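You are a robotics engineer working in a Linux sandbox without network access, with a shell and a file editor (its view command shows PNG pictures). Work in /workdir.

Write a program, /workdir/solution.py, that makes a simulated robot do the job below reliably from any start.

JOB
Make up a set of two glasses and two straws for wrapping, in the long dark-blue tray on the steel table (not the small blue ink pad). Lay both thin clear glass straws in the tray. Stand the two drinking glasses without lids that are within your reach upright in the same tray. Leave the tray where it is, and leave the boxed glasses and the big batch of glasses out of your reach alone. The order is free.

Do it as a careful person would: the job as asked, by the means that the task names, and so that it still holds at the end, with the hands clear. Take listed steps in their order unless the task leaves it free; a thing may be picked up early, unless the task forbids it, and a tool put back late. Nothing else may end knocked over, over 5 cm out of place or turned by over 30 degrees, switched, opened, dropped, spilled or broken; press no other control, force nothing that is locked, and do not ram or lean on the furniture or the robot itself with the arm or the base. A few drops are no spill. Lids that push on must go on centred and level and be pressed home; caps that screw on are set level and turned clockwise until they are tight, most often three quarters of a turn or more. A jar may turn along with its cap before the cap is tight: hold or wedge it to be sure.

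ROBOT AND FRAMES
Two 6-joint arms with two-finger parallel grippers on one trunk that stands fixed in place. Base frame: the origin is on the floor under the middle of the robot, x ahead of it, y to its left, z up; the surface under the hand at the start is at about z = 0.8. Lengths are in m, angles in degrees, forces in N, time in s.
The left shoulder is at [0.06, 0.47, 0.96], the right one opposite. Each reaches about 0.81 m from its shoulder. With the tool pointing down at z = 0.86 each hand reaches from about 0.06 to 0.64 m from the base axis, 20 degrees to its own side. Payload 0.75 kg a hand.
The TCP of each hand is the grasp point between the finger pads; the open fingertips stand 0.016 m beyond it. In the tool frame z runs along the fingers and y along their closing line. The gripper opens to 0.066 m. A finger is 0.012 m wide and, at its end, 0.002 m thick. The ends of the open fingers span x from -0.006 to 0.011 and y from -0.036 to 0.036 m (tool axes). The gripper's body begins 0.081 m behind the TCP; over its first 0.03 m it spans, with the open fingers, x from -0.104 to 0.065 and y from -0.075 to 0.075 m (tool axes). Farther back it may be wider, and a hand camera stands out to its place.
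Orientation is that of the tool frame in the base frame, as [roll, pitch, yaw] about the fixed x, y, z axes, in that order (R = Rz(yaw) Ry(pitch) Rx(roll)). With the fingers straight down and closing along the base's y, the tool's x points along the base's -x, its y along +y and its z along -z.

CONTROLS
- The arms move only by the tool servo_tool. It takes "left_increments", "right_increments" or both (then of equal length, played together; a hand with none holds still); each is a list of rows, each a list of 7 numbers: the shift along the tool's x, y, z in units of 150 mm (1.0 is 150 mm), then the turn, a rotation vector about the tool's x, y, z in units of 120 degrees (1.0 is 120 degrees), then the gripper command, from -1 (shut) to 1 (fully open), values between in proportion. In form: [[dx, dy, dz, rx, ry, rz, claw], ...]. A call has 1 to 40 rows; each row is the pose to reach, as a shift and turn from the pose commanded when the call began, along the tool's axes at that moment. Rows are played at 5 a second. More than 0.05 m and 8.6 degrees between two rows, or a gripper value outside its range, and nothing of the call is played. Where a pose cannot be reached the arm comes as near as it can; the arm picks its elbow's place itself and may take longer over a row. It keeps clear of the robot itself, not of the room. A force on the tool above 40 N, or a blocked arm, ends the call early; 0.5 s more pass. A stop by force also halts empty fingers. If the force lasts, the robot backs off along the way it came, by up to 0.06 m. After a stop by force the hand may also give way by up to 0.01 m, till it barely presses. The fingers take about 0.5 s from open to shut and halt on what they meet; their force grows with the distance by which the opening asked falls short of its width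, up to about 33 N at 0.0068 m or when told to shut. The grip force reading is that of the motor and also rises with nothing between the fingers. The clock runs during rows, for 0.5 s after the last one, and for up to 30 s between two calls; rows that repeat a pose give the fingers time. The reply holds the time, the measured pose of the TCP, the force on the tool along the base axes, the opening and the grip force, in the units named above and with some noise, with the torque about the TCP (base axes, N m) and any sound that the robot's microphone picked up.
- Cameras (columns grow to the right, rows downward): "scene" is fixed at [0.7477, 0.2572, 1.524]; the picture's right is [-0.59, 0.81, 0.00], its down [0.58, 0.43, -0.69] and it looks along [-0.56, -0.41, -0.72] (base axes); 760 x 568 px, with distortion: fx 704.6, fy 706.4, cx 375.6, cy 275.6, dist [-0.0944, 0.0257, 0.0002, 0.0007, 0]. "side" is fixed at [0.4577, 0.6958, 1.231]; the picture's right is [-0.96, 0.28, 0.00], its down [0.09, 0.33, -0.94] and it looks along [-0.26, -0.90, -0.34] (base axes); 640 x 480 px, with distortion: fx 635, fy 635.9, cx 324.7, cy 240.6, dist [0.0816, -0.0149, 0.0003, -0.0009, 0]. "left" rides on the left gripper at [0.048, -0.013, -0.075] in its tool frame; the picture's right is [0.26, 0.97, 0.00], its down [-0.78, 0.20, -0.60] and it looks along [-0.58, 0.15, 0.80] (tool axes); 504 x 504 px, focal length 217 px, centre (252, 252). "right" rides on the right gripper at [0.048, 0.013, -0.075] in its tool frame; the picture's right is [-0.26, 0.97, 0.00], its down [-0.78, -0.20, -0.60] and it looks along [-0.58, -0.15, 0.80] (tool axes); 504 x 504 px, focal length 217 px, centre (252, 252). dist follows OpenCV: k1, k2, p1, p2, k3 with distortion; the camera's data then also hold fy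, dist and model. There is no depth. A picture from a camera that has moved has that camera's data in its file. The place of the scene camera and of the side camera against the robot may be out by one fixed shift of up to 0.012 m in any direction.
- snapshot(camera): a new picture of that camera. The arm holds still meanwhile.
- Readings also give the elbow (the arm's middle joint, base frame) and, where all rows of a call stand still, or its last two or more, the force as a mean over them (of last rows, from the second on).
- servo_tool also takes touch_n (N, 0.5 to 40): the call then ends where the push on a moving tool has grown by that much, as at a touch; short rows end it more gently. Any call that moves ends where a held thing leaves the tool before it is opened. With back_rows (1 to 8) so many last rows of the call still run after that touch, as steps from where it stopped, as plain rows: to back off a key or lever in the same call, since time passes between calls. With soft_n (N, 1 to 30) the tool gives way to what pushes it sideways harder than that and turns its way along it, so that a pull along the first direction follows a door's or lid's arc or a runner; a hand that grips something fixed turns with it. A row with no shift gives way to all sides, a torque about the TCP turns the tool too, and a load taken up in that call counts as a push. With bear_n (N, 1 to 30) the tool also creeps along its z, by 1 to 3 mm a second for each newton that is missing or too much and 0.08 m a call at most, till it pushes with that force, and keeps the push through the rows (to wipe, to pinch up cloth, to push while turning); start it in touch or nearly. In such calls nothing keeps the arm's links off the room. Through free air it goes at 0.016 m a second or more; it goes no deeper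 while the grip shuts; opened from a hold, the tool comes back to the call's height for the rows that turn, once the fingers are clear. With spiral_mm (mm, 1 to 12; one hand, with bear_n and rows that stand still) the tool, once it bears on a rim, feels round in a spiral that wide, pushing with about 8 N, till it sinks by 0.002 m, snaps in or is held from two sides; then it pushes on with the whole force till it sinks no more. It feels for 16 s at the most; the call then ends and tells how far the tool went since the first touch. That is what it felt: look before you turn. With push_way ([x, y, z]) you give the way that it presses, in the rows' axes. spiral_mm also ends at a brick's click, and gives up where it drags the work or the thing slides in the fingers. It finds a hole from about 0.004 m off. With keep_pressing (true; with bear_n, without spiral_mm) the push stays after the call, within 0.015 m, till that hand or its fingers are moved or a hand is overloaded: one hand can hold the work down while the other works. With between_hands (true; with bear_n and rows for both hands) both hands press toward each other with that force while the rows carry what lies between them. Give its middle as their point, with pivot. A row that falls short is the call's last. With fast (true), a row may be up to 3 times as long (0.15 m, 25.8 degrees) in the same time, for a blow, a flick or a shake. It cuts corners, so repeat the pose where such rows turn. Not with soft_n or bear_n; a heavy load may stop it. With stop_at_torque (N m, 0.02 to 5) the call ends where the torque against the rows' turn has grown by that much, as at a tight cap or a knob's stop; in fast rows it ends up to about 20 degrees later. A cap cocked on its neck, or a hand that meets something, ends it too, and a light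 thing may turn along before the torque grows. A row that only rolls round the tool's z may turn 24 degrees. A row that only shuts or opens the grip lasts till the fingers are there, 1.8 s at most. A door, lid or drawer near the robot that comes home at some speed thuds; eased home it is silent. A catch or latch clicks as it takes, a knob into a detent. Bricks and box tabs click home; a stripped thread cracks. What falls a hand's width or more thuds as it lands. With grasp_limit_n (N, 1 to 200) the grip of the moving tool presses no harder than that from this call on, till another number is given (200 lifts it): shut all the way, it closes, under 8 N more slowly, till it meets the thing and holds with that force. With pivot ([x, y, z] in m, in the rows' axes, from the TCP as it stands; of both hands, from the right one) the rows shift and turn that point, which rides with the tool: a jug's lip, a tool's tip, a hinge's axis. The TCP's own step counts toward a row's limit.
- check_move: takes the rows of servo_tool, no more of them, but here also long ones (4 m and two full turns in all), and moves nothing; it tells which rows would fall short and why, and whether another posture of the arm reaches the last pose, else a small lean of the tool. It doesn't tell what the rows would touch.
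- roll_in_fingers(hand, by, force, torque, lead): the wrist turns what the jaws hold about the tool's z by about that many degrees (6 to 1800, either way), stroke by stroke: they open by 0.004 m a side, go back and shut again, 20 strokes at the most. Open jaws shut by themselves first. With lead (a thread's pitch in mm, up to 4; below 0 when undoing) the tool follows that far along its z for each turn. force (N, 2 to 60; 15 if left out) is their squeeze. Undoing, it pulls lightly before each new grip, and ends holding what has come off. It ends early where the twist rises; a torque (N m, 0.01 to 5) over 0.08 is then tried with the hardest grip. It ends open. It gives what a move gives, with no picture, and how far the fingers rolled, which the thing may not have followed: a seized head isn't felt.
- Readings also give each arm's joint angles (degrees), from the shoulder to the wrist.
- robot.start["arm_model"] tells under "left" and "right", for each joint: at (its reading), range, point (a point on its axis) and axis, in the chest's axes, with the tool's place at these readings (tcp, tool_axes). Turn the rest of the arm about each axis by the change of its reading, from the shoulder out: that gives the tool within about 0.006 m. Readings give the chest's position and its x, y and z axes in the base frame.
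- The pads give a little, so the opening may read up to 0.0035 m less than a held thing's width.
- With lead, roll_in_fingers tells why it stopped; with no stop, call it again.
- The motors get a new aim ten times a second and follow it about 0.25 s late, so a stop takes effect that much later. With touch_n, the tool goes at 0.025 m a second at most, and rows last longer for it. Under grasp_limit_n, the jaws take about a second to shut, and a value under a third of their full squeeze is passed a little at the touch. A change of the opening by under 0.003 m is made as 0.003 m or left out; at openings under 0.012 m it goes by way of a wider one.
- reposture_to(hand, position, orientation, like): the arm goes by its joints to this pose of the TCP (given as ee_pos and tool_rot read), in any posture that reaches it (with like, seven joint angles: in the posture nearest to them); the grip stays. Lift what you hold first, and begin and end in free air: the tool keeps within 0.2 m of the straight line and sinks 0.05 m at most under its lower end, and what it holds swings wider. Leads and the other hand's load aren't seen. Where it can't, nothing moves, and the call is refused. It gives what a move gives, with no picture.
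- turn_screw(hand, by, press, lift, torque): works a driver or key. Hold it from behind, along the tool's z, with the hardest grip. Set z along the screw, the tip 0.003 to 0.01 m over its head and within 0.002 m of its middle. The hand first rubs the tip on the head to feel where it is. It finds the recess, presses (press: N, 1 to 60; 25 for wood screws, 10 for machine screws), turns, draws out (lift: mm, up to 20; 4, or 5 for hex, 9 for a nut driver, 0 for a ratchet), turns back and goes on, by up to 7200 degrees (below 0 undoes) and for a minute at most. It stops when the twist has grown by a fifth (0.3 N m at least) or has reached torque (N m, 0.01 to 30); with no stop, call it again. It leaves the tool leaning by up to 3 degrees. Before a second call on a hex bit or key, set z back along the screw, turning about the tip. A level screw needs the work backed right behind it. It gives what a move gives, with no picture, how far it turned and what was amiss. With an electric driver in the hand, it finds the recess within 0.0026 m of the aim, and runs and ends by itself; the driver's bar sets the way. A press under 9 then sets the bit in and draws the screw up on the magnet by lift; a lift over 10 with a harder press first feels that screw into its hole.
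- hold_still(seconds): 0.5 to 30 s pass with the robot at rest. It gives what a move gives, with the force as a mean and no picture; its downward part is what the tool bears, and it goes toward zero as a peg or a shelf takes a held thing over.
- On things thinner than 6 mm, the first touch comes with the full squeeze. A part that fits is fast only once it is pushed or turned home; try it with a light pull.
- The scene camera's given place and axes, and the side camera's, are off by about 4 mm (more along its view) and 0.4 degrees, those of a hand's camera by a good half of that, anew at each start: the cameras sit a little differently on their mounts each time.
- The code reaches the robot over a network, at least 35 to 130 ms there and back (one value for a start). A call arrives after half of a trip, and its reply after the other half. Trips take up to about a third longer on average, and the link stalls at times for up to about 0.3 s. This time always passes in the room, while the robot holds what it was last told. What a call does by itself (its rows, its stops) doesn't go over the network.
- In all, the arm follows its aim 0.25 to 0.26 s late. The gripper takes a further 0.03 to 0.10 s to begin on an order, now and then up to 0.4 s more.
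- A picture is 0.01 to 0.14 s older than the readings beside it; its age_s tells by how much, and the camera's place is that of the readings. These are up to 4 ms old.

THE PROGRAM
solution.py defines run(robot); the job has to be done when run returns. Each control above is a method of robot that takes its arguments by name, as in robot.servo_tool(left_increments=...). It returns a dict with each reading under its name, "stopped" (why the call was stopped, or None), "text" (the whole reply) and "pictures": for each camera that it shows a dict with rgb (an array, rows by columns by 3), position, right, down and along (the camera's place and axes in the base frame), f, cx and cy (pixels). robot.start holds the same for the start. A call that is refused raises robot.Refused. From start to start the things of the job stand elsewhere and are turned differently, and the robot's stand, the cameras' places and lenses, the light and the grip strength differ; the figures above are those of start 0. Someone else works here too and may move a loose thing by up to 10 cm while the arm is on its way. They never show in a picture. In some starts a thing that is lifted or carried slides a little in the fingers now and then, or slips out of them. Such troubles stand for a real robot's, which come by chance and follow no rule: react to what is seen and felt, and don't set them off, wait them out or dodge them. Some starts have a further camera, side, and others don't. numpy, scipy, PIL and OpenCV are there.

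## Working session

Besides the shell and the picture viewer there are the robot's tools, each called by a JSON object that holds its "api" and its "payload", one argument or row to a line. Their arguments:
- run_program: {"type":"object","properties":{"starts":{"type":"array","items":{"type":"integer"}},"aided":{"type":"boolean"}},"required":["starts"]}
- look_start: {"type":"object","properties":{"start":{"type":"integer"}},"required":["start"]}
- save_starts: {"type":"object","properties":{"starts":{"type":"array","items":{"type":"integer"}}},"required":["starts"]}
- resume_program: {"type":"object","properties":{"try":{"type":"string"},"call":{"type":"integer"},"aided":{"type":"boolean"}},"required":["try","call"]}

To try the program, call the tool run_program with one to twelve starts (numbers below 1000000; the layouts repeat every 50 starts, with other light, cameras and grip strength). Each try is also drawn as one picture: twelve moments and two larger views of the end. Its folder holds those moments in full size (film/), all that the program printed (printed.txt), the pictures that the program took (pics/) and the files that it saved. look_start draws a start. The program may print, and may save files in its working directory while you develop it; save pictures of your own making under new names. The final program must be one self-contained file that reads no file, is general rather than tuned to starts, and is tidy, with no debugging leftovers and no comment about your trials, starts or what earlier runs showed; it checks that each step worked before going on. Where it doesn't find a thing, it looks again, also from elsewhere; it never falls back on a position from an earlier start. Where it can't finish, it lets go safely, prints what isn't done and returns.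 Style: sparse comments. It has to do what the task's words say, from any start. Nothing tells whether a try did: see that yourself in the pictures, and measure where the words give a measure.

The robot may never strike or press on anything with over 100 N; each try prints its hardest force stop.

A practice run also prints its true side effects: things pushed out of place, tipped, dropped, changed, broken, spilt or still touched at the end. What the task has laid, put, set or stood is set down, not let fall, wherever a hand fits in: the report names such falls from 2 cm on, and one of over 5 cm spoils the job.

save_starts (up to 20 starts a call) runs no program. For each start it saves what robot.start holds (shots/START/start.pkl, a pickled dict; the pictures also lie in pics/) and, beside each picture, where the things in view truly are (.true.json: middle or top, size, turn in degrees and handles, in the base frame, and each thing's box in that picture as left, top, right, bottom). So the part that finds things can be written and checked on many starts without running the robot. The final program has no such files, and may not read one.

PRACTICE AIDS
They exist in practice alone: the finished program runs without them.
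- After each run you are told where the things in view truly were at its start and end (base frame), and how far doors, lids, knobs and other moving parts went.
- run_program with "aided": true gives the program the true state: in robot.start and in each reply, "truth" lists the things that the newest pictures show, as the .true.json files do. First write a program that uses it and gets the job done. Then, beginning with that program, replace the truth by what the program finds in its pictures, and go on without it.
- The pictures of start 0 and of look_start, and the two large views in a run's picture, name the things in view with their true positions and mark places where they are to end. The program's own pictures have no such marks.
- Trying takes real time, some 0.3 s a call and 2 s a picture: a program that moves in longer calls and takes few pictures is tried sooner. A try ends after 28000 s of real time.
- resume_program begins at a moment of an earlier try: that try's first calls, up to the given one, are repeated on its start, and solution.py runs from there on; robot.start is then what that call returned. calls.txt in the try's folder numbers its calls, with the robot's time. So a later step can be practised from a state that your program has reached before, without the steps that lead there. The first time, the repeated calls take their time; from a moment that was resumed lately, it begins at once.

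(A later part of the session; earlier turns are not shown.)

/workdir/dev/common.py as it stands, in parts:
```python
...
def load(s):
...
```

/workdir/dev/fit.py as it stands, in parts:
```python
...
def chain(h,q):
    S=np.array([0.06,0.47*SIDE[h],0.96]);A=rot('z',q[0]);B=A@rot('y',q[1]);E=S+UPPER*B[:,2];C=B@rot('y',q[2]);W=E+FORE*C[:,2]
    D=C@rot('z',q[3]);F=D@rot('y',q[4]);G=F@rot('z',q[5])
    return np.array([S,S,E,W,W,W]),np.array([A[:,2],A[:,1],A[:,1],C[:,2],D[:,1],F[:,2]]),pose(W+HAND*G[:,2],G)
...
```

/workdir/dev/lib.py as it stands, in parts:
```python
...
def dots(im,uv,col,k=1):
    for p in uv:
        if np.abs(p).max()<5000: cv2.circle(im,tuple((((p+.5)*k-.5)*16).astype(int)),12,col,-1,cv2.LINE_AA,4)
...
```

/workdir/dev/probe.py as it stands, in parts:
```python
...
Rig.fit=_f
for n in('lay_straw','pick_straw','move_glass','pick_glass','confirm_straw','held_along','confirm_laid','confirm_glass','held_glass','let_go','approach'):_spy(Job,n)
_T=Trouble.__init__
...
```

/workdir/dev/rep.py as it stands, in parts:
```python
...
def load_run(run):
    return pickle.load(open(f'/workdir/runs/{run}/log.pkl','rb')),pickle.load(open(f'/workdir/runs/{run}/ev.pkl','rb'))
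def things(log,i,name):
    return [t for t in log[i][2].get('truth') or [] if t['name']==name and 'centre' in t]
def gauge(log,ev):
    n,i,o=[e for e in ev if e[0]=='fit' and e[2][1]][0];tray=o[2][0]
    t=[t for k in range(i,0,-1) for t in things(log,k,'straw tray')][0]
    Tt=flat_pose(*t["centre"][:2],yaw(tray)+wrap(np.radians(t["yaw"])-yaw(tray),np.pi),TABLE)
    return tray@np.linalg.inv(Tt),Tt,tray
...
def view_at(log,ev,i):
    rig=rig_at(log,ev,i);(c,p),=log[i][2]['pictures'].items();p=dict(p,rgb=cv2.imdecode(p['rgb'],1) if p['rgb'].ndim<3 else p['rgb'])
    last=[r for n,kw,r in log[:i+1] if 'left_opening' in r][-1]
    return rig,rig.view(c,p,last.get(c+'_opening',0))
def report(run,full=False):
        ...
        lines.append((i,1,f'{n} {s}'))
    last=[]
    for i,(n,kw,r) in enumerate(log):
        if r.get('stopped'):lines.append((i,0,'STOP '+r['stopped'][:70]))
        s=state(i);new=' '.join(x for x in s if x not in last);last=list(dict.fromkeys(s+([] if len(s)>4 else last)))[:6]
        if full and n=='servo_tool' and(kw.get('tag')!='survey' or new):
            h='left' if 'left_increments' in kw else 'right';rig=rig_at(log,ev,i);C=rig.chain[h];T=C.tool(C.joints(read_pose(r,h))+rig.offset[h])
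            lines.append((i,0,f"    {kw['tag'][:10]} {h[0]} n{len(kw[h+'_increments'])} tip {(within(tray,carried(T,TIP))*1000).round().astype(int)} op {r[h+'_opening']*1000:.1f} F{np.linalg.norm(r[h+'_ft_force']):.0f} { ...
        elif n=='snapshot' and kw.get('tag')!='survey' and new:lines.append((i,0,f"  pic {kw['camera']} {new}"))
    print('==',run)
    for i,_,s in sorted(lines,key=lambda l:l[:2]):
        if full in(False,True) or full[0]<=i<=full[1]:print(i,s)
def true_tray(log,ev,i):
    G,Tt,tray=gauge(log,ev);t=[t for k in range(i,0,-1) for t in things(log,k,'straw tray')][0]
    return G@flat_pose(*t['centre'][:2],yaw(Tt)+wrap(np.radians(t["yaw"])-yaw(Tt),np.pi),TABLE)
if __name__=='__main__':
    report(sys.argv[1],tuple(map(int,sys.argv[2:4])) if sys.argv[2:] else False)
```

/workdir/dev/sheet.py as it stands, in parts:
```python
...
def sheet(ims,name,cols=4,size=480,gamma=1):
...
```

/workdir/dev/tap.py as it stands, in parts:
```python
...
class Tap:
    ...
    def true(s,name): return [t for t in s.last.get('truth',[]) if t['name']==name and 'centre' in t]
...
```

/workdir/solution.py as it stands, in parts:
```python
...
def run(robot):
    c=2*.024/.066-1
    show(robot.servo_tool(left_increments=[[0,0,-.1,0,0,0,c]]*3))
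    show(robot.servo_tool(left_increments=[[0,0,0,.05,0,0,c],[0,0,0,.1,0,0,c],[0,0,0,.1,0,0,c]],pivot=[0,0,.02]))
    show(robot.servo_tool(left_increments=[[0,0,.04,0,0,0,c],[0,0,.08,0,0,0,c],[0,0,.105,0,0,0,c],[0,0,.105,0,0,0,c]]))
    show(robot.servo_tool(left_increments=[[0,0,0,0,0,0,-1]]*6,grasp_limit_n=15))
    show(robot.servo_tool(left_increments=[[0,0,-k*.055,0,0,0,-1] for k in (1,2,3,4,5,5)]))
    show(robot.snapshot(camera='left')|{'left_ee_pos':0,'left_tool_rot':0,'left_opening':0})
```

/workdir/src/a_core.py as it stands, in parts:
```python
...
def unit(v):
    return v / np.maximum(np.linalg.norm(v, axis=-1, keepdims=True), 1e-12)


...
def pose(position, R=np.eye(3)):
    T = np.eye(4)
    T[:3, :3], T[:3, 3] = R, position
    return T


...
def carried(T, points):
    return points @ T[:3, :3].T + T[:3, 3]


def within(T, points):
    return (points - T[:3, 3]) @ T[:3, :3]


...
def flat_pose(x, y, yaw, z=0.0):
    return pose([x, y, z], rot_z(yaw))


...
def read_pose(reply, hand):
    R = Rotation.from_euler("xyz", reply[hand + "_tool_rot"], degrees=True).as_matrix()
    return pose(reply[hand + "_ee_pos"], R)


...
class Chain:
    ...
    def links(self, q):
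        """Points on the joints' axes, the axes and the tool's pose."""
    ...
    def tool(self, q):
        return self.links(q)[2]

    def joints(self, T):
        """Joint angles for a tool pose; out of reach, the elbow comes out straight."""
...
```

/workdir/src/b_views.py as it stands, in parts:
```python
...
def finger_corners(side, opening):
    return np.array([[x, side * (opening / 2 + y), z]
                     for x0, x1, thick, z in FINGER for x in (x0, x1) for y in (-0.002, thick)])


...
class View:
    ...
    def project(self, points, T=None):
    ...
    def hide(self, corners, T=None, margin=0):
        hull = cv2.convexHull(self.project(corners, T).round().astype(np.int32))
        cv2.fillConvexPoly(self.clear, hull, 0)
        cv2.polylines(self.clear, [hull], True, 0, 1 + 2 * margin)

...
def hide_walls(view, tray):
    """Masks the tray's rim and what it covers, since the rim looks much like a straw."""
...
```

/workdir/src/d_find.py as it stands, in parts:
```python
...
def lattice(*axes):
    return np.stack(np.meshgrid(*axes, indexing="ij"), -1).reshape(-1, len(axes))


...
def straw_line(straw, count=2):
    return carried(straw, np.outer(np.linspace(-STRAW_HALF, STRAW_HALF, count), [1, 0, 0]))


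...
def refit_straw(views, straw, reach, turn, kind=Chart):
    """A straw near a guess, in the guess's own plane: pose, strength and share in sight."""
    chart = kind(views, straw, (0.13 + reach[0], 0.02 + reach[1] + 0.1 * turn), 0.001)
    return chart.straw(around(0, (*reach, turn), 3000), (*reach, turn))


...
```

```bash
cd /workdir; sed -i 's/c=2\*.024/c=2*.036/' solution.py; cat solution.py | head -4
```

```text
def show(r):
    print(r['left_ee_pos'],r['left_tool_rot'],r['left_opening'],[(t['centre'],t['tilt']) for t in r.get('truth') or [] if t['name']=='glass straw'])
def run(robot):
    c=2*.036/.066-1
```

{"api": "resume_program", "payload": {
  "try": "012_start2",
  "call": 65,
  "aided": true
}}

```text
start 2: the program ran to its end; ended at 134 s after 6 calls; force stops 0; side effects: straw was pushed out of place; straw is still touched; picture: runs/022_start2/film.png
truly, at the start (base frame, m): glass straw middle [0.245, 0.079, 0.804], turned -107.0 degrees; straw tray top [0.436, 0.094, 0.803], turned -82.0 degrees; glass straw middle [0.34, 0.132, 0.804], turned 91.0 degrees; drinking glass middle [0.454, 0.273, 0.874], turned 90.0 degrees; drinking glass middle [0.455, -0.1, 0.874], turned 112.0 degrees; spray bottle trigger middle [0.487, -0.285, 1.025], turned to -0.0 degrees (shut 0.0, open 20.0); sponge middle [0.33, -0.23, 0.816]; spray bottle middle [0.5, -0.25, 0.935], turned 70.0 degrees; straw tray middle [0.436, 0.094, 0.811], turned -82.0 degrees; ink pad middle [0.39, 0.38, 0.808], turned -90.0 degrees; kitchen scale tare button middle [0.514, 0.355, 0.819], slid to -0.0 (shut 0.0, open 0.002); long sample box flap middle [0.712, -0.125, 0.998], turned to 150.1 degrees (shut 0.0, open 190.0); rubber stamp middle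 [0.4, 0.51, 0.837], turned -85.0 degrees; reject tray middle [0.655, -0.095, 0.815], turned -90.0 degrees; kitchen scale middle [0.6, 0.41, 0.809], turned -90.0 degrees
truly, at the end (base frame, m): glass straw middle [0.488, 0.098, 0.808], turned -85.0 degrees; straw tray top [0.446, 0.092, 0.803], turned -85.0 degrees; drinking glass middle [0.454, 0.273, 0.874], turned 90.0 degrees; drinking glass middle [0.455, -0.1, 0.874], turned 112.0 degrees; glass straw middle [0.329, 0.137, 0.821], turned 91.0 degrees; straw tray middle [0.446, 0.092, 0.811], turned -85.0 degrees; ink pad middle [0.39, 0.38, 0.808], turned -90.0 degrees; kitchen scale tare button middle [0.514, 0.355, 0.819], slid to -0.0 (shut 0.0, open 0.002); spray bottle trigger middle [0.487, -0.285, 1.025], turned to -0.0 degrees (shut 0.0, open 20.0); rubber stamp middle [0.4, 0.51, 0.837], turned -85.0 degrees; sponge middle [0.33, -0.23, 0.816]; kitchen scale middle [0.6, 0.41, 0.809], turned -90.0 degrees; spray bottle middle [0.5, -0.25, 0.935], turned 70.0 degrees; reject tray middle [0.655, -0.095, 0.815], turned -90.0 degrees
truly, parts that move: spray bottle trigger turns from 0 (shut) to 20 (open) degrees: -0 at the start, -0 to -0 on the way, -0 at the end; kitchen scale tare button slides from 0 (shut) to 2 (open) mm: -0 at the start, -0 to -0 on the way, -0 at the end; long sample box flap turns from 0 (shut) to 190 (open) degrees: 150.1 at the start, 150.1 to 150.1 on the way, 150.1 at the end
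[0.3341, 0.168, 0.8204] [166.1, 0.6, 89.8] 0.0351 [([0.488, 0.098, 0.808], 48), ([0.34, 0.132, 0.804], 0)]
[0.3299, 0.1695, 0.8225] [178.5, 0.0, 89.5] 0.036 [([0.488, 0.098, 0.808], 48), ([0.34, 0.132, 0.804], 0)]
[0.332, 0.1697, 0.8153] [178.6, 0.0, 90.0] 0.0344 [([0.488, 0.098, 0.808], 48), ([0.34, 0.132, 0.804], 0)]
[0.341, 0.1692, 0.8153] [177.5, 0.8, 89.8] 0.0068 [([0.488, 0.098, 0.808], 48), ([0.341, 0.132, 0.804], 0)]
[0.3288, 0.1748, 0.8325] [-180.0, -1.4, 89.7] 0.0068 [([0.488, 0.098, 0.808], 48), ([0.329, 0.137, 0.821], 3)]
0 0 0 [([0.488, 0.098, 0.808], 48), ([0.329, 0.137, 0.821], 3)]
```

```bash
cd /workdir; cat runs/022_start2/printed.txt
```

```text
[0.3341, 0.168, 0.8204] [166.1, 0.6, 89.8] 0.0351 [([0.488, 0.098, 0.808], 48), ([0.34, 0.132, 0.804], 0)]
[0.3299, 0.1695, 0.8225] [178.5, 0.0, 89.5] 0.036 [([0.488, 0.098, 0.808], 48), ([0.34, 0.132, 0.804], 0)]
[0.332, 0.1697, 0.8153] [178.6, 0.0, 90.0] 0.0344 [([0.488, 0.098, 0.808], 48), ([0.34, 0.132, 0.804], 0)]
[0.341, 0.1692, 0.8153] [177.5, 0.8, 89.8] 0.0068 [([0.488, 0.098, 0.808], 48), ([0.341, 0.132, 0.804], 0)]
[0.3288, 0.1748, 0.8325] [-180.0, -1.4, 89.7] 0.0068 [([0.488, 0.098, 0.808], 48), ([0.329, 0.137, 0.821], 3)]
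0 0 0 [([0.488, 0.098, 0.808], 48), ([0.329, 0.137, 0.821], 3)]
```

```bash
cd /workdir; cat > solution.py <<'E'
def show(r):
    print(r['left_ee_pos'],r['left_tool_rot'],r['left_opening'],[(t['centre'],t['tilt']) for t in r.get('truth') or [] if t['name']=='glass straw'])
    return r
def run(robot):
    c=2*.036/.066-1
    r=show(robot.reposture_to(hand='left',position=[.334,.1695,1.04],orientation=[178.5,0,90]))
    show(robot.servo_tool(left_increments=[[0,0,k*.1,0,0,0,c] for k in range(1,14)]+[[0,0,1.3,0,0,0,c]]))
    r=show(robot.servo_tool(left_increments=[[0,0,k*.03,0,0,0,c] for k in range(1,9)]))
    show(robot.servo_tool(left_increments=[[0,0,0,0,0,0,-1]]*6,grasp_limit_n=15))
    show(robot.servo_tool(left_increments=[[0,0,-k*.065,0,0,0,-1] for k in (1,2,3,4,5,5)]))
E
```

```text
(no output)
```

{"api": "resume_program", "payload": {
  "try": "012_start2",
  "call": 40,
  "aided": true
}}

```text
start 2: the program ran to its end; ended at 83 s after 5 calls; force stops 0; side effects: straw is still touched; picture: runs/023_start2/film.png
truly, at the start (base frame, m): glass straw middle [0.245, 0.079, 0.804], turned -107.0 degrees; straw tray top [0.436, 0.094, 0.803], turned -82.0 degrees; glass straw middle [0.34, 0.132, 0.804], turned 91.0 degrees; drinking glass middle [0.454, 0.273, 0.874], turned 90.0 degrees; drinking glass middle [0.455, -0.1, 0.874], turned 112.0 degrees; spray bottle trigger middle [0.487, -0.285, 1.025], turned to -0.0 degrees (shut 0.0, open 20.0); sponge middle [0.33, -0.23, 0.816]; spray bottle middle [0.5, -0.25, 0.935], turned 70.0 degrees; straw tray middle [0.436, 0.094, 0.811], turned -82.0 degrees; ink pad middle [0.39, 0.38, 0.808], turned -90.0 degrees; kitchen scale tare button middle [0.514, 0.355, 0.819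], slid to -0.0 (shut 0.0, open 0.002); long sample box flap middle [0.712, -0.125, 0.998], turned to 150.1 degrees (shut 0.0, open 190.0); rubber stamp middle [0.4, 0.51, 0.837], turned -85.0 degrees; reject tray middle [0.655, -0.095, 0.815], turned -90.0 degrees; kitchen scale middle [0.6, 0.41, 0.809], turned -90.0 degrees
truly, at the end (base frame, m): glass straw middle [0.245, 0.079, 0.804], turned -107.0 degrees; straw tray top [0.44, 0.093, 0.803], turned -83.0 degrees; glass straw middle [0.334, 0.141, 0.827], turned 91.0 degrees; drinking glass middle [0.454, 0.273, 0.874], turned 90.0 degrees; drinking glass middle [0.455, -0.1, 0.874], turned 112.0 degrees; straw tray middle [0.44, 0.093, 0.811], turned -83.0 degrees; ink pad middle [0.39, 0.38, 0.808], turned -90.0 degrees; kitchen scale tare button middle [0.514, 0.355, 0.819], slid to -0.0 (shut 0.0, open 0.002); spray bottle trigger middle [0.487, -0.285, 1.025], turned to -0.0 degrees (shut 0.0, open 20.0); rubber stamp middle [0.4, 0.51, 0.837], turned -85.0 degrees; sponge middle [0.33, -0.23, 0.816]; kitchen scale middle [0.6, 0.41, 0.809], turned -90.0 degrees; spray bottle middle [0.5, -0.25, 0.935], turned 70.0 degrees; reject tray middle [0.655, -0.095, 0.815], turned -90.0 degrees
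truly, parts that move: spray bottle trigger turns from 0 (shut) to 20 (open) degrees: -0 at the start, -0 to -0 on the way, -0 at the end; kitchen scale tare button slides from 0 (shut) to 2 (open) mm: -0 at the start, -0 to -0 on the way, -0 at the end; long sample box flap turns from 0 (shut) to 190 (open) degrees: 150.1 at the start, 150.1 to 150.1 on the way, 150.1 at the end
[0.3323, 0.174, 1.0346] [179.3, -0.9, 90.5] 0.0661 [([0.245, 0.079, 0.804], 0), ([0.34, 0.132, 0.804], 0)]
[0.3379, 0.169, 0.8442] [178.8, -0.2, 89.8] 0.036 [([0.245, 0.079, 0.804], 0), ([0.34, 0.132, 0.804], 0)]
[0.34, 0.1679, 0.8153] [178.4, 0.1, 89.9] 0.0347 [([0.245, 0.079, 0.804], 0), ([0.34, 0.132, 0.804], 0)]
[0.3452, 0.1677, 0.8154] [177.4, 0.7, 89.9] 0.0068 [([0.245, 0.079, 0.804], 0), ([0.346, 0.132, 0.804], 0)]
[0.3338, 0.1771, 0.8383] [-180.0, -2.1, 89.9] 0.0067 [([0.245, 0.079, 0.804], 0), ([0.334, 0.141, 0.827], 3)]
```

```bash
cd /workdir; cat runs/023_start2/printed.txt; cd dev; python - <<'E'
from rep import *
for s in (0,2,3,4,5,7,8,9):
    log,ev=load_run(f'012_start{s}')
    S=[t['centre'] for t in log[0][2]['truth'] if t['name']=='glass straw']
    names=[t['name'][:7] for t in log[0][2]['truth']][:5]
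    p=[e[2] for e in ev if e[0]=='next_straw' and e[2]]
    print(s,names,[(int(np.argmin([np.linalg.norm(q['straw'][:3,3]-c) for c in S])),q['arm']) for q in p])
E
```

```text
[0.3323, 0.174, 1.0346] [179.3, -0.9, 90.5] 0.0661 [([0.245, 0.079, 0.804], 0), ([0.34, 0.132, 0.804], 0)]
[0.3379, 0.169, 0.8442] [178.8, -0.2, 89.8] 0.036 [([0.245, 0.079, 0.804], 0), ([0.34, 0.132, 0.804], 0)]
[0.34, 0.1679, 0.8153] [178.4, 0.1, 89.9] 0.0347 [([0.245, 0.079, 0.804], 0), ([0.34, 0.132, 0.804], 0)]
[0.3452, 0.1677, 0.8154] [177.4, 0.7, 89.9] 0.0068 [([0.245, 0.079, 0.804], 0), ([0.346, 0.132, 0.804], 0)]
[0.3338, 0.1771, 0.8383] [-180.0, -2.1, 89.9] 0.0067 [([0.245, 0.079, 0.804], 0), ([0.334, 0.141, 0.827], 3)]
0 ['glass s', 'straw t', 'glass s', 'drinkin', 'drinkin'] [(1, 'right'), (0, 'right'), (1, 'right'), (1, 'right'), (1, 'right')]
2 ['glass s', 'straw t', 'glass s', 'drinkin', 'drinkin'] [(0, 'left'), (1, 'left')]
3 ['glass s', 'straw t', 'glass s', 'drinkin', 'drinkin'] [(1, 'left'), (0, 'right')]
4 ['glass s', 'straw t', 'glass s', 'drinkin', 'drinkin'] [(0, 'left'), (1, 'right'), (1, 'right'), (1, 'right')]
5 ['glass s', 'straw t', 'glass s', 'drinkin', 'drinkin'] [(1, 'right'), (0, 'left')]
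7 ['glass s', 'straw t', 'glass s', 'drinkin', 'drinkin'] [(0, 'left'), (1, 'right')]
8 ['glass s', 'straw t', 'glass s', 'drinkin', 'drinkin'] [(0, 'left'), (1, 'right'), (1, 'right'), (1, 'right')]
9 ['glass s', 'straw t', 'glass s', 'drinkin', 'drinkin'] [(1, 'left'), (0, 'right')]
```

```bash
cd /workdir/dev; ls ../shots/0 ../shots/0/pics; python - <<'E'
import json,glob,numpy as np
for s in range(40):
    best=None
    for f in sorted(glob.glob(f'/workdir/shots/{s}/pics/*scene*.true.json')):
        d=json.load(open(f));d=d if isinstance(d,list) else d.get('things',d)
        S=[t for t in d if t['name']=='glass straw'];T=[t for t in d if t['name']=='straw tray' and 'centre' in t];sp=[t for t in d if t['name']=='ink pad']
        oy=sp[0]['centre'][1]-.28 if sp else np.nan
        print(s,f'oy {oy:+.2f}',' | '.join(f"{t['centre'][0]:.3f} {t['centre'][1]-oy:+.3f} {t['yaw']:5.0f}" for t in S),'  tray',[f"{t['centre'][0]:.3f} {t['centre'][1]-oy:+.3f} {t['yaw']:.0f}" for t in T],{tuple(t['size']) for t in S})
E
```

```text
../shots/0:
pics
start.pkl

../shots/0/pics:
000_left.json
000_left.png
000_left.true.json
000_right.json
000_right.png
000_right.true.json
000_scene.json
000_scene.png
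000_scene.true.json
000_side.json
000_side.png
000_side.true.json
0 oy +0.00 0.250 -0.020   -90 | 0.402 +0.038    -4   tray ['0.433 -0.114 -91'] {(0.2, 0.008, 0.008)}
1 oy +0.05 0.300 -0.020   -90 | 0.338 +0.011    87   tray ['0.470 -0.020 -90'] {(0.2, 0.008, 0.008)}
2 oy +0.10 0.245 -0.021  -107 | 0.340 +0.032    91   tray ['0.436 -0.006 -82'] {(0.2, 0.008, 0.008)}
3 oy +0.10 0.256 +0.095    94 | 0.327 -0.035    87   tray ['0.461 -0.025 107'] {(0.2, 0.008, 0.008)}
4 oy +0.05 0.242 -0.018   -84 | 0.324 -0.023    88   tray ['0.468 -0.041 89'] {(0.2, 0.008, 0.008)}
5 oy +0.10 0.278 -0.018   -93 | 0.374 -0.005   -86   tray ['0.480 -0.072 -99'] {(0.2, 0.008, 0.008)}
6 oy +0.10 0.239 +0.063   -79 | 0.316 +0.002  -105   tray ['0.490 +0.027 -80'] {(0.2, 0.008, 0.008)}
7 oy +0.00 0.234 -0.072   -94 | 0.343 -0.013    66   tray ['0.485 +0.005 90'] {(0.2, 0.008, 0.008)}
8 oy +0.00 0.242 -0.040    88 | 0.310 -0.020   -90   tray ['0.441 +0.016 -90'] {(0.2, 0.008, 0.008)}
9 oy +0.05 0.242 +0.030    91 | 0.341 -0.090    59   tray ['0.490 -0.012 82'] {(0.2, 0.008, 0.008)}
10 oy +0.05 0.242 -0.094   -71 | 0.313 -0.095    85   tray ['0.465 +0.021 6'] {(0.2, 0.008, 0.008)}
11 oy +0.10 0.265 +0.006    92 | 0.310 -0.020   -90   tray ['0.449 -0.058 -76'] {(0.2, 0.008, 0.008)}
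12 oy +0.00 0.234 -0.127  -100 | 0.309 -0.008   -89   tray ['0.460 -0.020 85'] {(0.2, 0.008, 0.008)}
13 oy +0.05 0.242 -0.020  -118 | 0.310 -0.020   -90   tray ['0.475 +0.065 -92'] {(0.2, 0.008, 0.008)}
14 oy +0.05 0.256 +0.003   -88 | 0.310 -0.020   -90   tray ['0.482 -0.023 89'] {(0.2, 0.008, 0.008)}
15 oy +0.10 0.381 -0.052   -90 | 0.283 -0.027   102   tray ['0.504 -0.034 -97'] {(0.2, 0.008, 0.008)}
16 oy +0.05 0.246 +0.004  -107 | 0.310 -0.020   -90   tray ['0.454 -0.099 106'] {(0.2, 0.008, 0.008)}
17 oy +0.05 0.311 -0.010    89 | 0.360 -0.020   -90   tray ['0.497 +0.041 -180'] {(0.2, 0.008, 0.008)}
18 oy +0.05 0.237 +0.063   109 | 0.316 -0.108   -74   tray ['0.420 -0.020 -90'] {(0.2, 0.008, 0.008)}
19 oy +0.10 0.243 +0.003    84 | 0.310 -0.020   -90   tray ['0.459 +0.027 -10'] {(0.2, 0.008, 0.008)}
20 oy +0.10 0.286 -0.017   -84 | 0.377 -0.021    78   tray ['0.512 -0.132 -108'] {(0.2, 0.008, 0.008)}
21 oy +0.00 0.288 -0.029    89 | 0.346 -0.011   -78   tray ['0.453 -0.032 -87'] {(0.2, 0.008, 0.008)}
22 oy +0.05 0.275 -0.071   -91 | 0.331 -0.045   -93   tray ['0.420 -0.020 -90'] {(0.2, 0.008, 0.008)}
23 oy +0.05 0.234 +0.065    72 | 0.334 -0.030   110   tray ['0.469 -0.097 79'] {(0.2, 0.008, 0.008)}
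24 oy +0.10 0.300 -0.020   -90 | 0.347 -0.005    77   tray ['0.518 +0.018 177'] {(0.2, 0.008, 0.008)}
25 oy +0.10 0.300 -0.020   -90 | 0.356 +0.014   106   tray ['0.512 +0.022 -81'] {(0.2, 0.008, 0.008)}
26 oy +0.05 0.300 -0.045    67 | 0.360 -0.020   -90   tray ['0.470 -0.020 -90'] {(0.2, 0.008, 0.008)}
27 oy +0.10 0.306 -0.126    98 | 0.360 -0.020   -90   tray ['0.445 -0.009 90'] {(0.2, 0.008, 0.008)}
28 oy +0.00 0.241 -0.018   -79 | 0.310 -0.020   -90   tray ['0.405 -0.038 -90'] {(0.2, 0.008, 0.008)}
29 oy +0.05 0.258 -0.112    79 | 0.310 -0.020   -90   tray ['0.400 -0.025 97'] {(0.2, 0.008, 0.008)}
30 oy +0.05 0.271 +0.004    95 | 0.306 -0.039    87   tray ['0.426 +0.032 -91'] {(0.2, 0.008, 0.008)}
31 oy +0.10 0.398 -0.055    87 | 0.341 -0.027   -72   tray ['0.531 -0.034 97'] {(0.2, 0.008, 0.008)}
32 oy +0.05 0.253 -0.052   -91 | 0.293 -0.003    90   tray ['0.420 -0.020 -90'] {(0.2, 0.008, 0.008)}
33 oy +0.10 0.233 -0.067  -107 | 0.304 -0.014   100   tray ['0.476 +0.011 73'] {(0.2, 0.008, 0.008)}
34 oy +0.05 0.252 -0.067   -72 | 0.310 -0.020   -90   tray ['0.420 -0.020 -90'] {(0.2, 0.008, 0.008)}
35 oy +0.05 0.296 +0.002   -73 | 0.360 -0.020   -90   tray ['0.510 -0.022 110'] {(0.2, 0.008, 0.008)}
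36 oy +0.05 0.250 -0.020   -90 | 0.310 -0.020   -90   tray ['0.457 +0.082 138'] {(0.2, 0.008, 0.008)}
37 oy +0.10 0.271 -0.019    86 | 0.306 -0.006   -86   tray ['0.420 -0.020 -90'] {(0.2, 0.008, 0.008)}
38 oy +0.05 0.242 +0.003   -67 | 0.310 +0.075    93   tray ['0.479 -0.065 81'] {(0.2, 0.008, 0.008)}
39 oy +0.10 0.290 +0.000  -119 | 0.379 -0.047   102   tray ['0.518 -0.026 -106'] {(0.2, 0.008, 0.008)}
```

```bash
cd /workdir/dev; python - <<'E'
from rep import *
for run in('012_start2','012_start7'):
    log,ev=load_run(run)
    first={}
    for i,(n,kw,r) in enumerate(log):
        for t in r.get('truth') or []:
            if 'centre' in t and t['name'] not in('glass straw','drinking glass'):first.setdefault(t['name'],[]).append(t['centre'])
    print(run,{k:round(float(np.abs(np.array(v)-v[0]).max())*1000) for k,v in first.items()})
E
```

```text
012_start2 {'spray bottle trigger': 0, 'sponge': 0, 'spray bottle': 0, 'straw tray': 2, 'ink pad': 0, 'kitchen scale tare button': 0, 'long sample box flap': 0, 'rubber stamp': 0, 'reject tray': 0, 'kitchen scale': 0, 'packing slip': 0, 'black plastic lid': 66, 'bamboo lid': 100, 'desk lamp': 0, 'boxed drinking glass': 0}
012_start7 {'ink pad': 0, 'straw tray': 3, 'kitchen scale tare button': 0, 'sponge': 0, 'rubber stamp': 0, 'spray bottle': 0, 'kitchen scale': 0, 'packing slip': 0, 'black plastic lid': 66, 'spray bottle trigger': 0, 'reject tray': 0, 'long sample box flap': 0, 'desk lamp': 0, 'short sample box flap': 0, 'desk lamp cord': 0, 'desk lamp switch': 0, 'bamboo lid': 0}
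```

```bash
cd /workdir/dev; cat > jumps.py <<'E'
from rep import *
for a in sys.argv[1:]:
  for f in sorted(glob.glob(f'/workdir/runs/{a}*/log.pkl')):
    log=pickle.load(open(f,'rb'));last={}
    for i,(n,kw,r) in enumerate(log):
        for name in('glass straw','drinking glass','straw tray'):
            c=things(log,i,name)
            if len(c)!=(1 if 'tray' in name else 2):continue
            c=np.array([t['centre'] for t in c])
            if name in last:
                j,o=last[name]
                for k in range(len(c)):
                    d=np.linalg.norm(o-c[k],axis=1).min()
                    held=any(log[m][2].get(h+'_opening',1)<.012 for m in range(j,i+1) for h in HANDS)
                    if d>.015 and (not held or name=='straw tray'):print(f.split('/')[3],j,i,kw.get('tag'),name,k,((c[k]-o[np.linalg.norm(o-c[k],axis=1).argmin()])*1000).round())
            last[name]=i,c
E
python jumps.py 007 008 009 010 011 012; cat lib.py | head -30; cat vt.py | head -40
```

```text
009_start1 115 116 lay_straw glass straw 1 [-47.  14.   0.]
012_start8 40 41 approach glass straw 0 [ 6. 85.  0.]
012_start8 48 49 lay_straw straw tray 0 [40. -7.  0.]
import glob,pickle,sys
exec(''.join(open(f).read() for f in sorted(glob.glob('/workdir/src/[a-y]_*.py'))))
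from sheet import loadlog,sheet
np.set_printoptions(suppress=True,linewidth=200,precision=2)
def run_views(run,rig=None):
    log=loadlog(run);rig=rig or Rig(log[0][2]);V=[];last=None
    for i,(n,kw,r) in enumerate(log):
        if 'left_opening' in r:last=r
        for c,p in r.get('pictures',{}).items():
            v=rig.view(c,p,last.get(c+'_opening',0));v.truth=r.get('truth');v.index=i;v.tag=kw.get('tag');v.reply=last;V.append(v)
    return rig,V,log
def truth(V,name):
    out={}
    for v in V:
        for t in v.truth or []:
            if t['name']==name and 'centre' in t: out[tuple(t['centre'])]=t
    return list(out.values())
def show(v,gamma=.7): return (255*(v.rgb[...,::-1]/255)**gamma).astype(np.uint8).copy()
def dots(im,uv,col,k=1):
    for p in uv:
        if np.abs(p).max()<5000: cv2.circle(im,tuple((((p+.5)*k-.5)*16).astype(int)),12,col,-1,cv2.LINE_AA,4)
RUNS=[f'007_start{s}' for s in(0,5,6,10,16,17,20,25,31,35)]
def calibrated(run,count=None):
    rig,V,log=run_views(run);n=len(log[0][2]['pictures']);sub=V[n:][:count];tray,ag=rig.fit(sub,find_tray(sub),learn=True)
    t=truth(V[:n+3],'straw tray')[0];ty=np.arctan2(tray[1,0],tray[0,0])
    G=tray@np.linalg.inv(flat_pose(*t['centre'][:2],ty+wrap(np.radians(t['yaw'])-ty,np.pi),TABLE))
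    for v in V[n+len(sub):]:rig.place(v)
    return rig,V,sub,tray,G
def draw_glass(v,T,rim,axis):
    im=show(v)
from rep import *
ims=[]
for a in sys.argv[1:]:
    run,idx=a.split(':');log,ev=load_run(run);G,Tt,tray=gauge(log,ev)
    for i in map(int,idx.split(',')):
        rig,v=view_at(log,ev,i);im=show(v);im[v.clear==0]=im[v.clear==0]*.8+[0,0,25]
        t=[t for k in range(i,0,-1) for t in things(log,k,'straw tray')][0];tr=G@flat_pose(*t['centre'][:2],yaw(Tt)+wrap(np.radians(t['yaw'])-yaw(Tt),np.pi))
        dots(im,v.project(carried(tr,tray_outline(within(tr,v.eye))[0])),(0,255,0));dots(im,tray_edges(v,tr,9)[1],(0,0,255))
        cv2.putText(im,f"{run[4:]} {i}",(5,20),0,.6,(0,255,255),1);ims.append(im)
sheet(ims,'sheet.jpg',cols=3,size=630)
```

```bash
cd /workdir/dev; cat > t_along.py <<'E'
from rep import *
def cases(pats,tag='confirm_straw'):
  for a in pats:
    for f in sorted(glob.glob(f'/workdir/runs/{a}*/ev.pkl')):
        run=f.split('/')[3];log,ev=load_run(run)
        try:G,Tt,tray=gauge(log,ev)
        except Exception:continue
        for i,(n,kw,r) in enumerate(log):
            if n=='snapshot' and kw['tag']==tag and kw['camera'] in HANDS:
                rig,v=view_at(log,ev,i);c=[t for k in (i,) for t in things(log,k,'glass straw')]
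                if not c:continue
                def S(t):return G@flat_pose(*t['centre'][:2],np.radians(t['yaw']),t['centre'][2])
                t=min(c,key=lambda t:np.linalg.norm(straw_line(S(t),41)-v.tool[:3,3],axis=1).min());s=S(t)
                if s[2,3]>.806:continue
                if s[:3,0]@v.tool[:3,0]>0:s=s@flat_pose(0,0,np.pi)
                yield run,i,v,s,true_tray(log,ev,i),log,ev
if __name__=='__main__':
    ims=[]
    for run,i,v,s,tray,log,ev in cases(sys.argv[1:]):
        hide_walls(v,tray);o=''
        for sh in(0,.06,-.06):
            f,st,sha=refit_straw([v],s@pose([sh,0,0]),(.11,.01),.08);e=within(s,f[:3,3])*1000
            o+=f' | {e[0]:4.0f} {e[1]:3.0f} {st:.2f} {sha:.2f}'
        print(run,i,v.name[0],f'grip at {within(s,v.tool[:3,3])[0]*1000:.0f}',o)
        im=show(v);im[v.clear==0]=im[v.clear==0]*.8+[0,0,25];dots(im,v.project(carried(s,lattice((-.1,.1),(-.01,.01),(0,)))),(0,255,0));cv2.putText(im,f"{run[4:]} {i}",(5,20),0,.6,(0,255,255),1);ims.append(im)
    sheet(ims[-8:],'sheet.jpg',cols=4,size=480)
E
python t_along.py 009 010 011 012
```

```text
009_start1 40 r grip at -46  |    2   1 0.49 0.77 |    2   1 0.48 0.77 |    2   1 0.49 0.77
009_start1 65 l grip at -26  |   11  -1 0.31 0.77 |   10  -1 0.31 0.77 |   10  -1 0.31 0.77
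009_start1 156 l grip at -44  |   -3   1 0.33 0.77 |   -3   1 0.33 0.77 |   -3   1 0.33 0.77
009_start22 40 l grip at -45  |    3   1 0.44 0.77 |    3   1 0.44 0.77 |    3   1 0.44 0.77
009_start22 86 l grip at -40  |    1   1 0.44 0.77 |    0   1 0.44 0.77 |    1   1 0.44 0.77
009_start22 111 r grip at -38  |    3   0 0.97 0.26 |    3   0 0.99 0.25 |    3   0 0.99 0.25
011_start1 42 r grip at -46  |    4   0 0.52 0.77 |    4   0 0.52 0.77 |    4  -0 0.52 0.77
011_start1 66 l grip at -25  |    8   0 0.27 0.77 |    9   0 0.27 0.77 |    8   0 0.27 0.77
011_start20 42 r grip at -39  |   14  -1 0.65 0.42 |   14  -1 0.65 0.42 |   19  -1 0.65 0.42
011_start20 90 r grip at -51  |    3  -3 0.50 0.77 |    3  -3 0.50 0.77 |    3  -3 0.50 0.77
011_start20 111 r grip at 9  |   13  -1 0.32 0.27 |   33  -2 0.32 0.27 |  -41   0 0.32 0.27
011_start22 42 l grip at -43  |   -1   1 0.42 0.77 |   -1   1 0.42 0.77 |   -0   1 0.42 0.77
011_start22 67 l grip at -38  |    8   1 0.53 0.77 |    8   1 0.53 0.77 |    8   1 0.53 0.77
011_start6 42 l grip at -22  |    1  -1 0.45 0.60 |    1  -1 0.45 0.60 |    1  -1 0.45 0.60
011_start6 63 l grip at -25  |  -90   0 0.39 0.33 |  -19   2 0.38 0.33 |  -99   0 0.39 0.33
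012_start0 42 r grip at -48  |    3   2 0.43 0.77 |    3   2 0.43 0.77 |    3   2 0.43 0.77
012_start0 62 r grip at -43  |   23   1 0.43 0.77 |   23   1 0.43 0.77 |   23   1 0.43 0.77
012_start2 42 l grip at -42  |    0   1 0.49 0.77 |    0   1 0.49 0.77 |    0   1 0.49 0.77
012_start2 61 l grip at -41  |    2  -0 0.29 0.19 |    2  -0 0.29 0.19 | -139  -0 0.25 0.25
012_start3 42 l grip at -49  |   15   1 0.43 0.77 |   15   1 0.43 0.77 |   15   1 0.43 0.77
012_start3 61 r grip at -60  |    2  -1 0.63 0.77 |    3  -3 0.61 0.77 |    3  -3 0.61 0.77
012_start4 42 l grip at -42  |    1   1 0.39 0.77 |    2   1 0.40 0.77 |    2   0 0.39 0.77
012_start4 87 r grip at -83  |    5   1 0.44 0.76 |    5   1 0.44 0.76 |    5   1 0.44 0.76
012_start5 42 r grip at -45  |   41   3 0.48 0.76 |   41   3 0.48 0.76 |   41   3 0.48 0.76
012_start5 62 l grip at -30  |    0   1 0.40 0.76 |    0   1 0.40 0.76 |    0   1 0.40 0.76
012_start7 42 l grip at -44  |    5   3 0.47 0.77 |    6   3 0.47 0.77 |    5   3 0.47 0.77
012_start7 64 r grip at -28  |   18   1 0.50 0.77 |   18   1 0.50 0.77 |   18   1 0.50 0.77
012_start8 42 l grip at 46  |   -1   0 0.42 0.50 |   -1   0 0.42 0.50 |   -1   0 0.42 0.50
012_start8 99 r grip at -24  |    4  -2 0.40 0.75 |    4  -2 0.40 0.75 |   -1  -2 0.40 0.73
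012_start9 42 l grip at -64  |   -1   1 0.61 0.77 |   -1   1 0.61 0.77 |   -1   1 0.61 0.77
012_start9 62 r grip at -45  |   19  -1 0.59 0.77 |   19  -1 0.59 0.77 |   19  -1 0.59 0.77
```

View /workdir/dev/sheet.jpg

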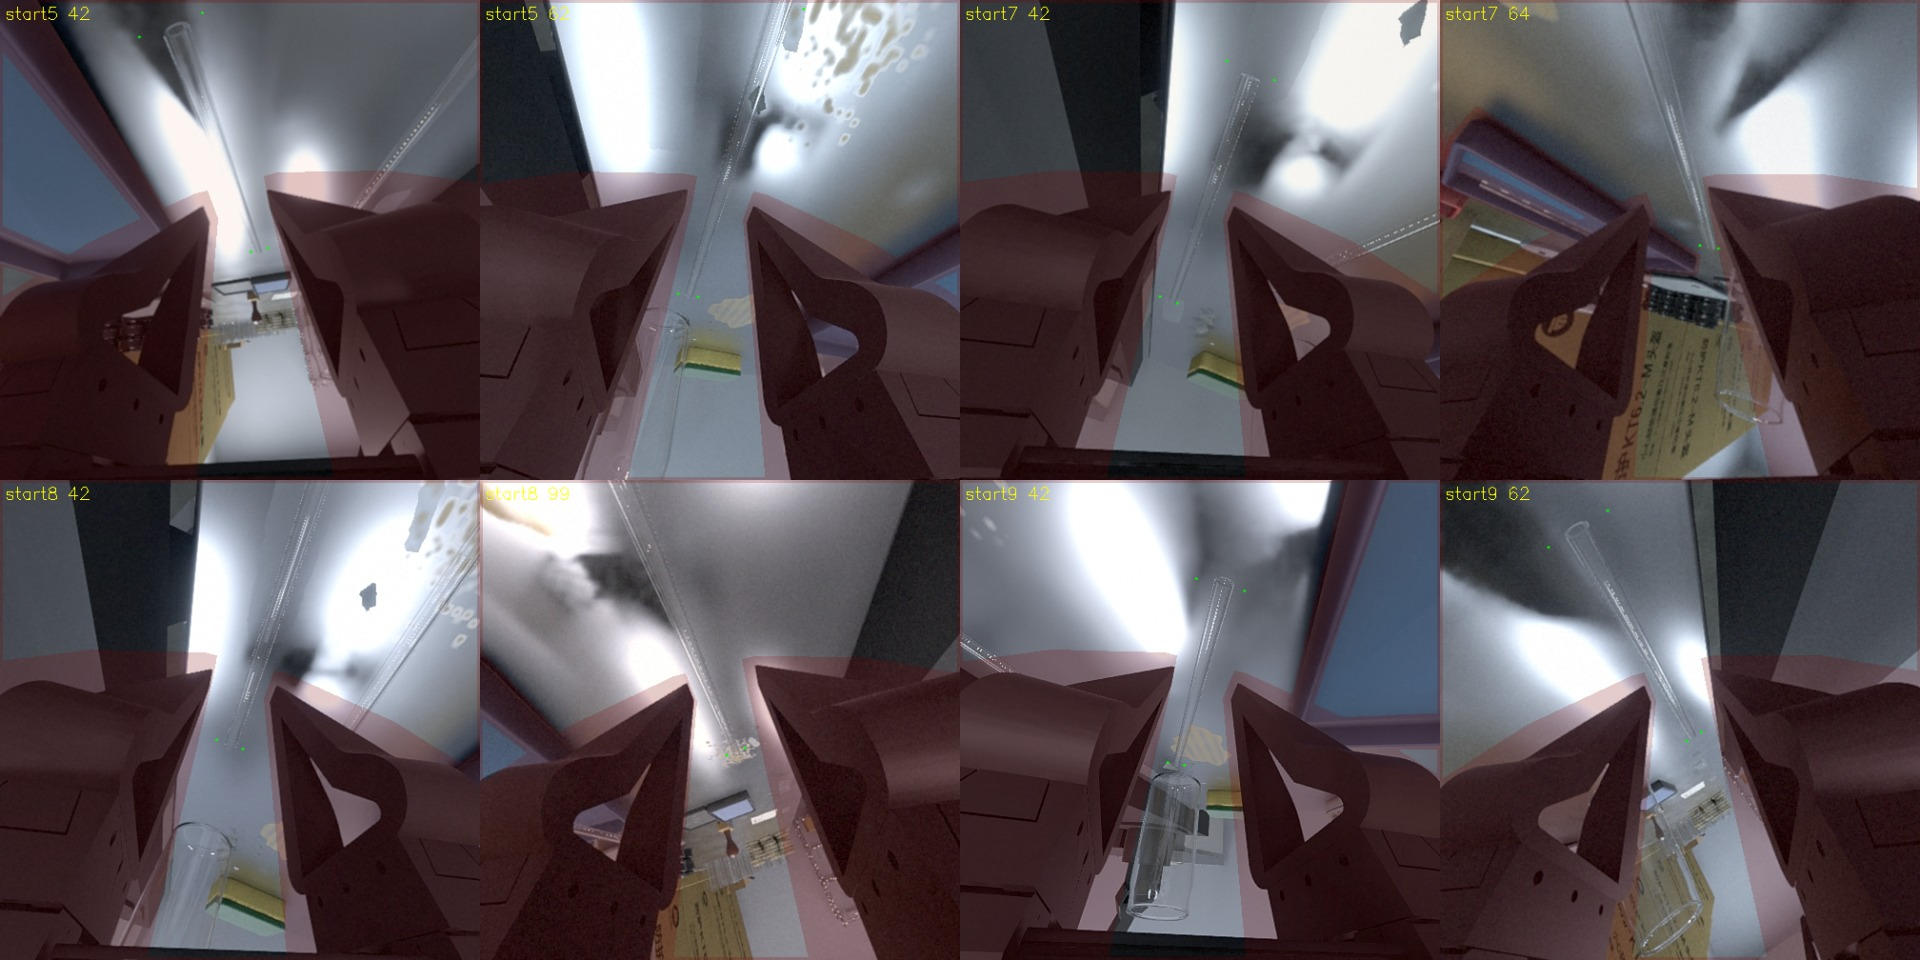

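```bash
cd /workdir/dev; cat > t_mask.py <<'E'
from rep import *
CUBE=lattice(*[(-1,1)]*3)
BALL=unit(np.r_[CUBE,np.eye(3),-np.eye(3)])
def hulls(chain,q,opening):
    points,_,T=chain.links(q)
    sh,el,wr=points[[0,2,3]]
    return [np.r_[sh+.06*BALL,el+.06*BALL],np.r_[el+.06*BALL,wr+.05*BALL],np.r_[carried(T,BODY),wr+.05*BALL]]+[carried(T,finger_corners(s,opening)) for s in(-1,1)]
ims=[]
for a in sys.argv[1:]:
    run,idx=a.split(':');log,ev=load_run(run);G,Tt,tray=gauge(log,ev)
    for i in map(int,idx.split(',')):
        rig,v=view_at(log,ev,i);last=[r for n,kw,r in log[:i+1] if 'left_opening' in r][-1]
        for h in HANDS:
            C=rig.chain[h]
            for H in hulls(C,C.joints(read_pose(last,h))+rig.offset[h],last[h+'_opening']):v.hide(H)
        im=show(v);im[v.clear==0]=im[v.clear==0]*.8+[0,0,45];ims.append(im)
sheet(ims,'sheet.jpg',cols=3,size=640)
E
python - <<'E'
from rep import *
for r in('012_start2','012_start7','012_start5'):
    log,ev=load_run(r);print([(i,kw['camera'],kw['tag']) for i,(n,kw,_) in enumerate(log) if n=='snapshot' and kw['camera'] not in HANDS])
E
python t_mask.py 012_start2:70,78 012_start7:72,51 012_start5:51,59
```

```text
[(5, 'scene', 'survey'), (6, 'side', 'survey'), (50, 'scene', 'lay_straw'), (58, 'scene', 'confirm_laid'), (70, 'scene', 'lay_straw'), (78, 'scene', 'confirm_laid'), (126, 'scene', 'survey'), (127, 'side', 'survey')]
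[(5, 'scene', 'survey'), (6, 'side', 'survey'), (50, 'scene', 'lay_straw'), (61, 'scene', 'confirm_laid'), (72, 'scene', 'lay_straw'), (81, 'scene', 'confirm_laid'), (120, 'scene', 'survey'), (121, 'side', 'survey')]
[(5, 'scene', 'survey'), (6, 'side', 'survey'), (50, 'scene', 'lay_straw'), (59, 'scene', 'confirm_laid'), (72, 'scene', 'lay_straw'), (80, 'scene', 'confirm_laid'), (124, 'scene', 'survey'), (125, 'side', 'survey')]Traceback (most recent call last):
  File "/workdir/dev/t_mask.py", line 12, in <module>
    rig,v=view_at(log,ev,i);last=[r for n,kw,r in log[:i+1] if 'left_opening' in r][-1]
          ~~~~~~~^^^^^^^^^^
  File "/workdir/dev/rep.py", line 19, in view_at
    rig=rig_at(log,ev,i);(c,p),=log[i][2]['pictures'].items();p=dict(p,rgb=cv2.imdecode(p['rgb'],1) if p['rgb'].ndim<3 else p['rgb'])
                         ^^^^^^
ValueError: not enough values to unpack (expected 1, got 0)
```

```bash
cd /workdir/dev; python t_mask.py 012_start2:70,6 012_start7:72,50 012_start5:50,59
```

```text
(no output)
```

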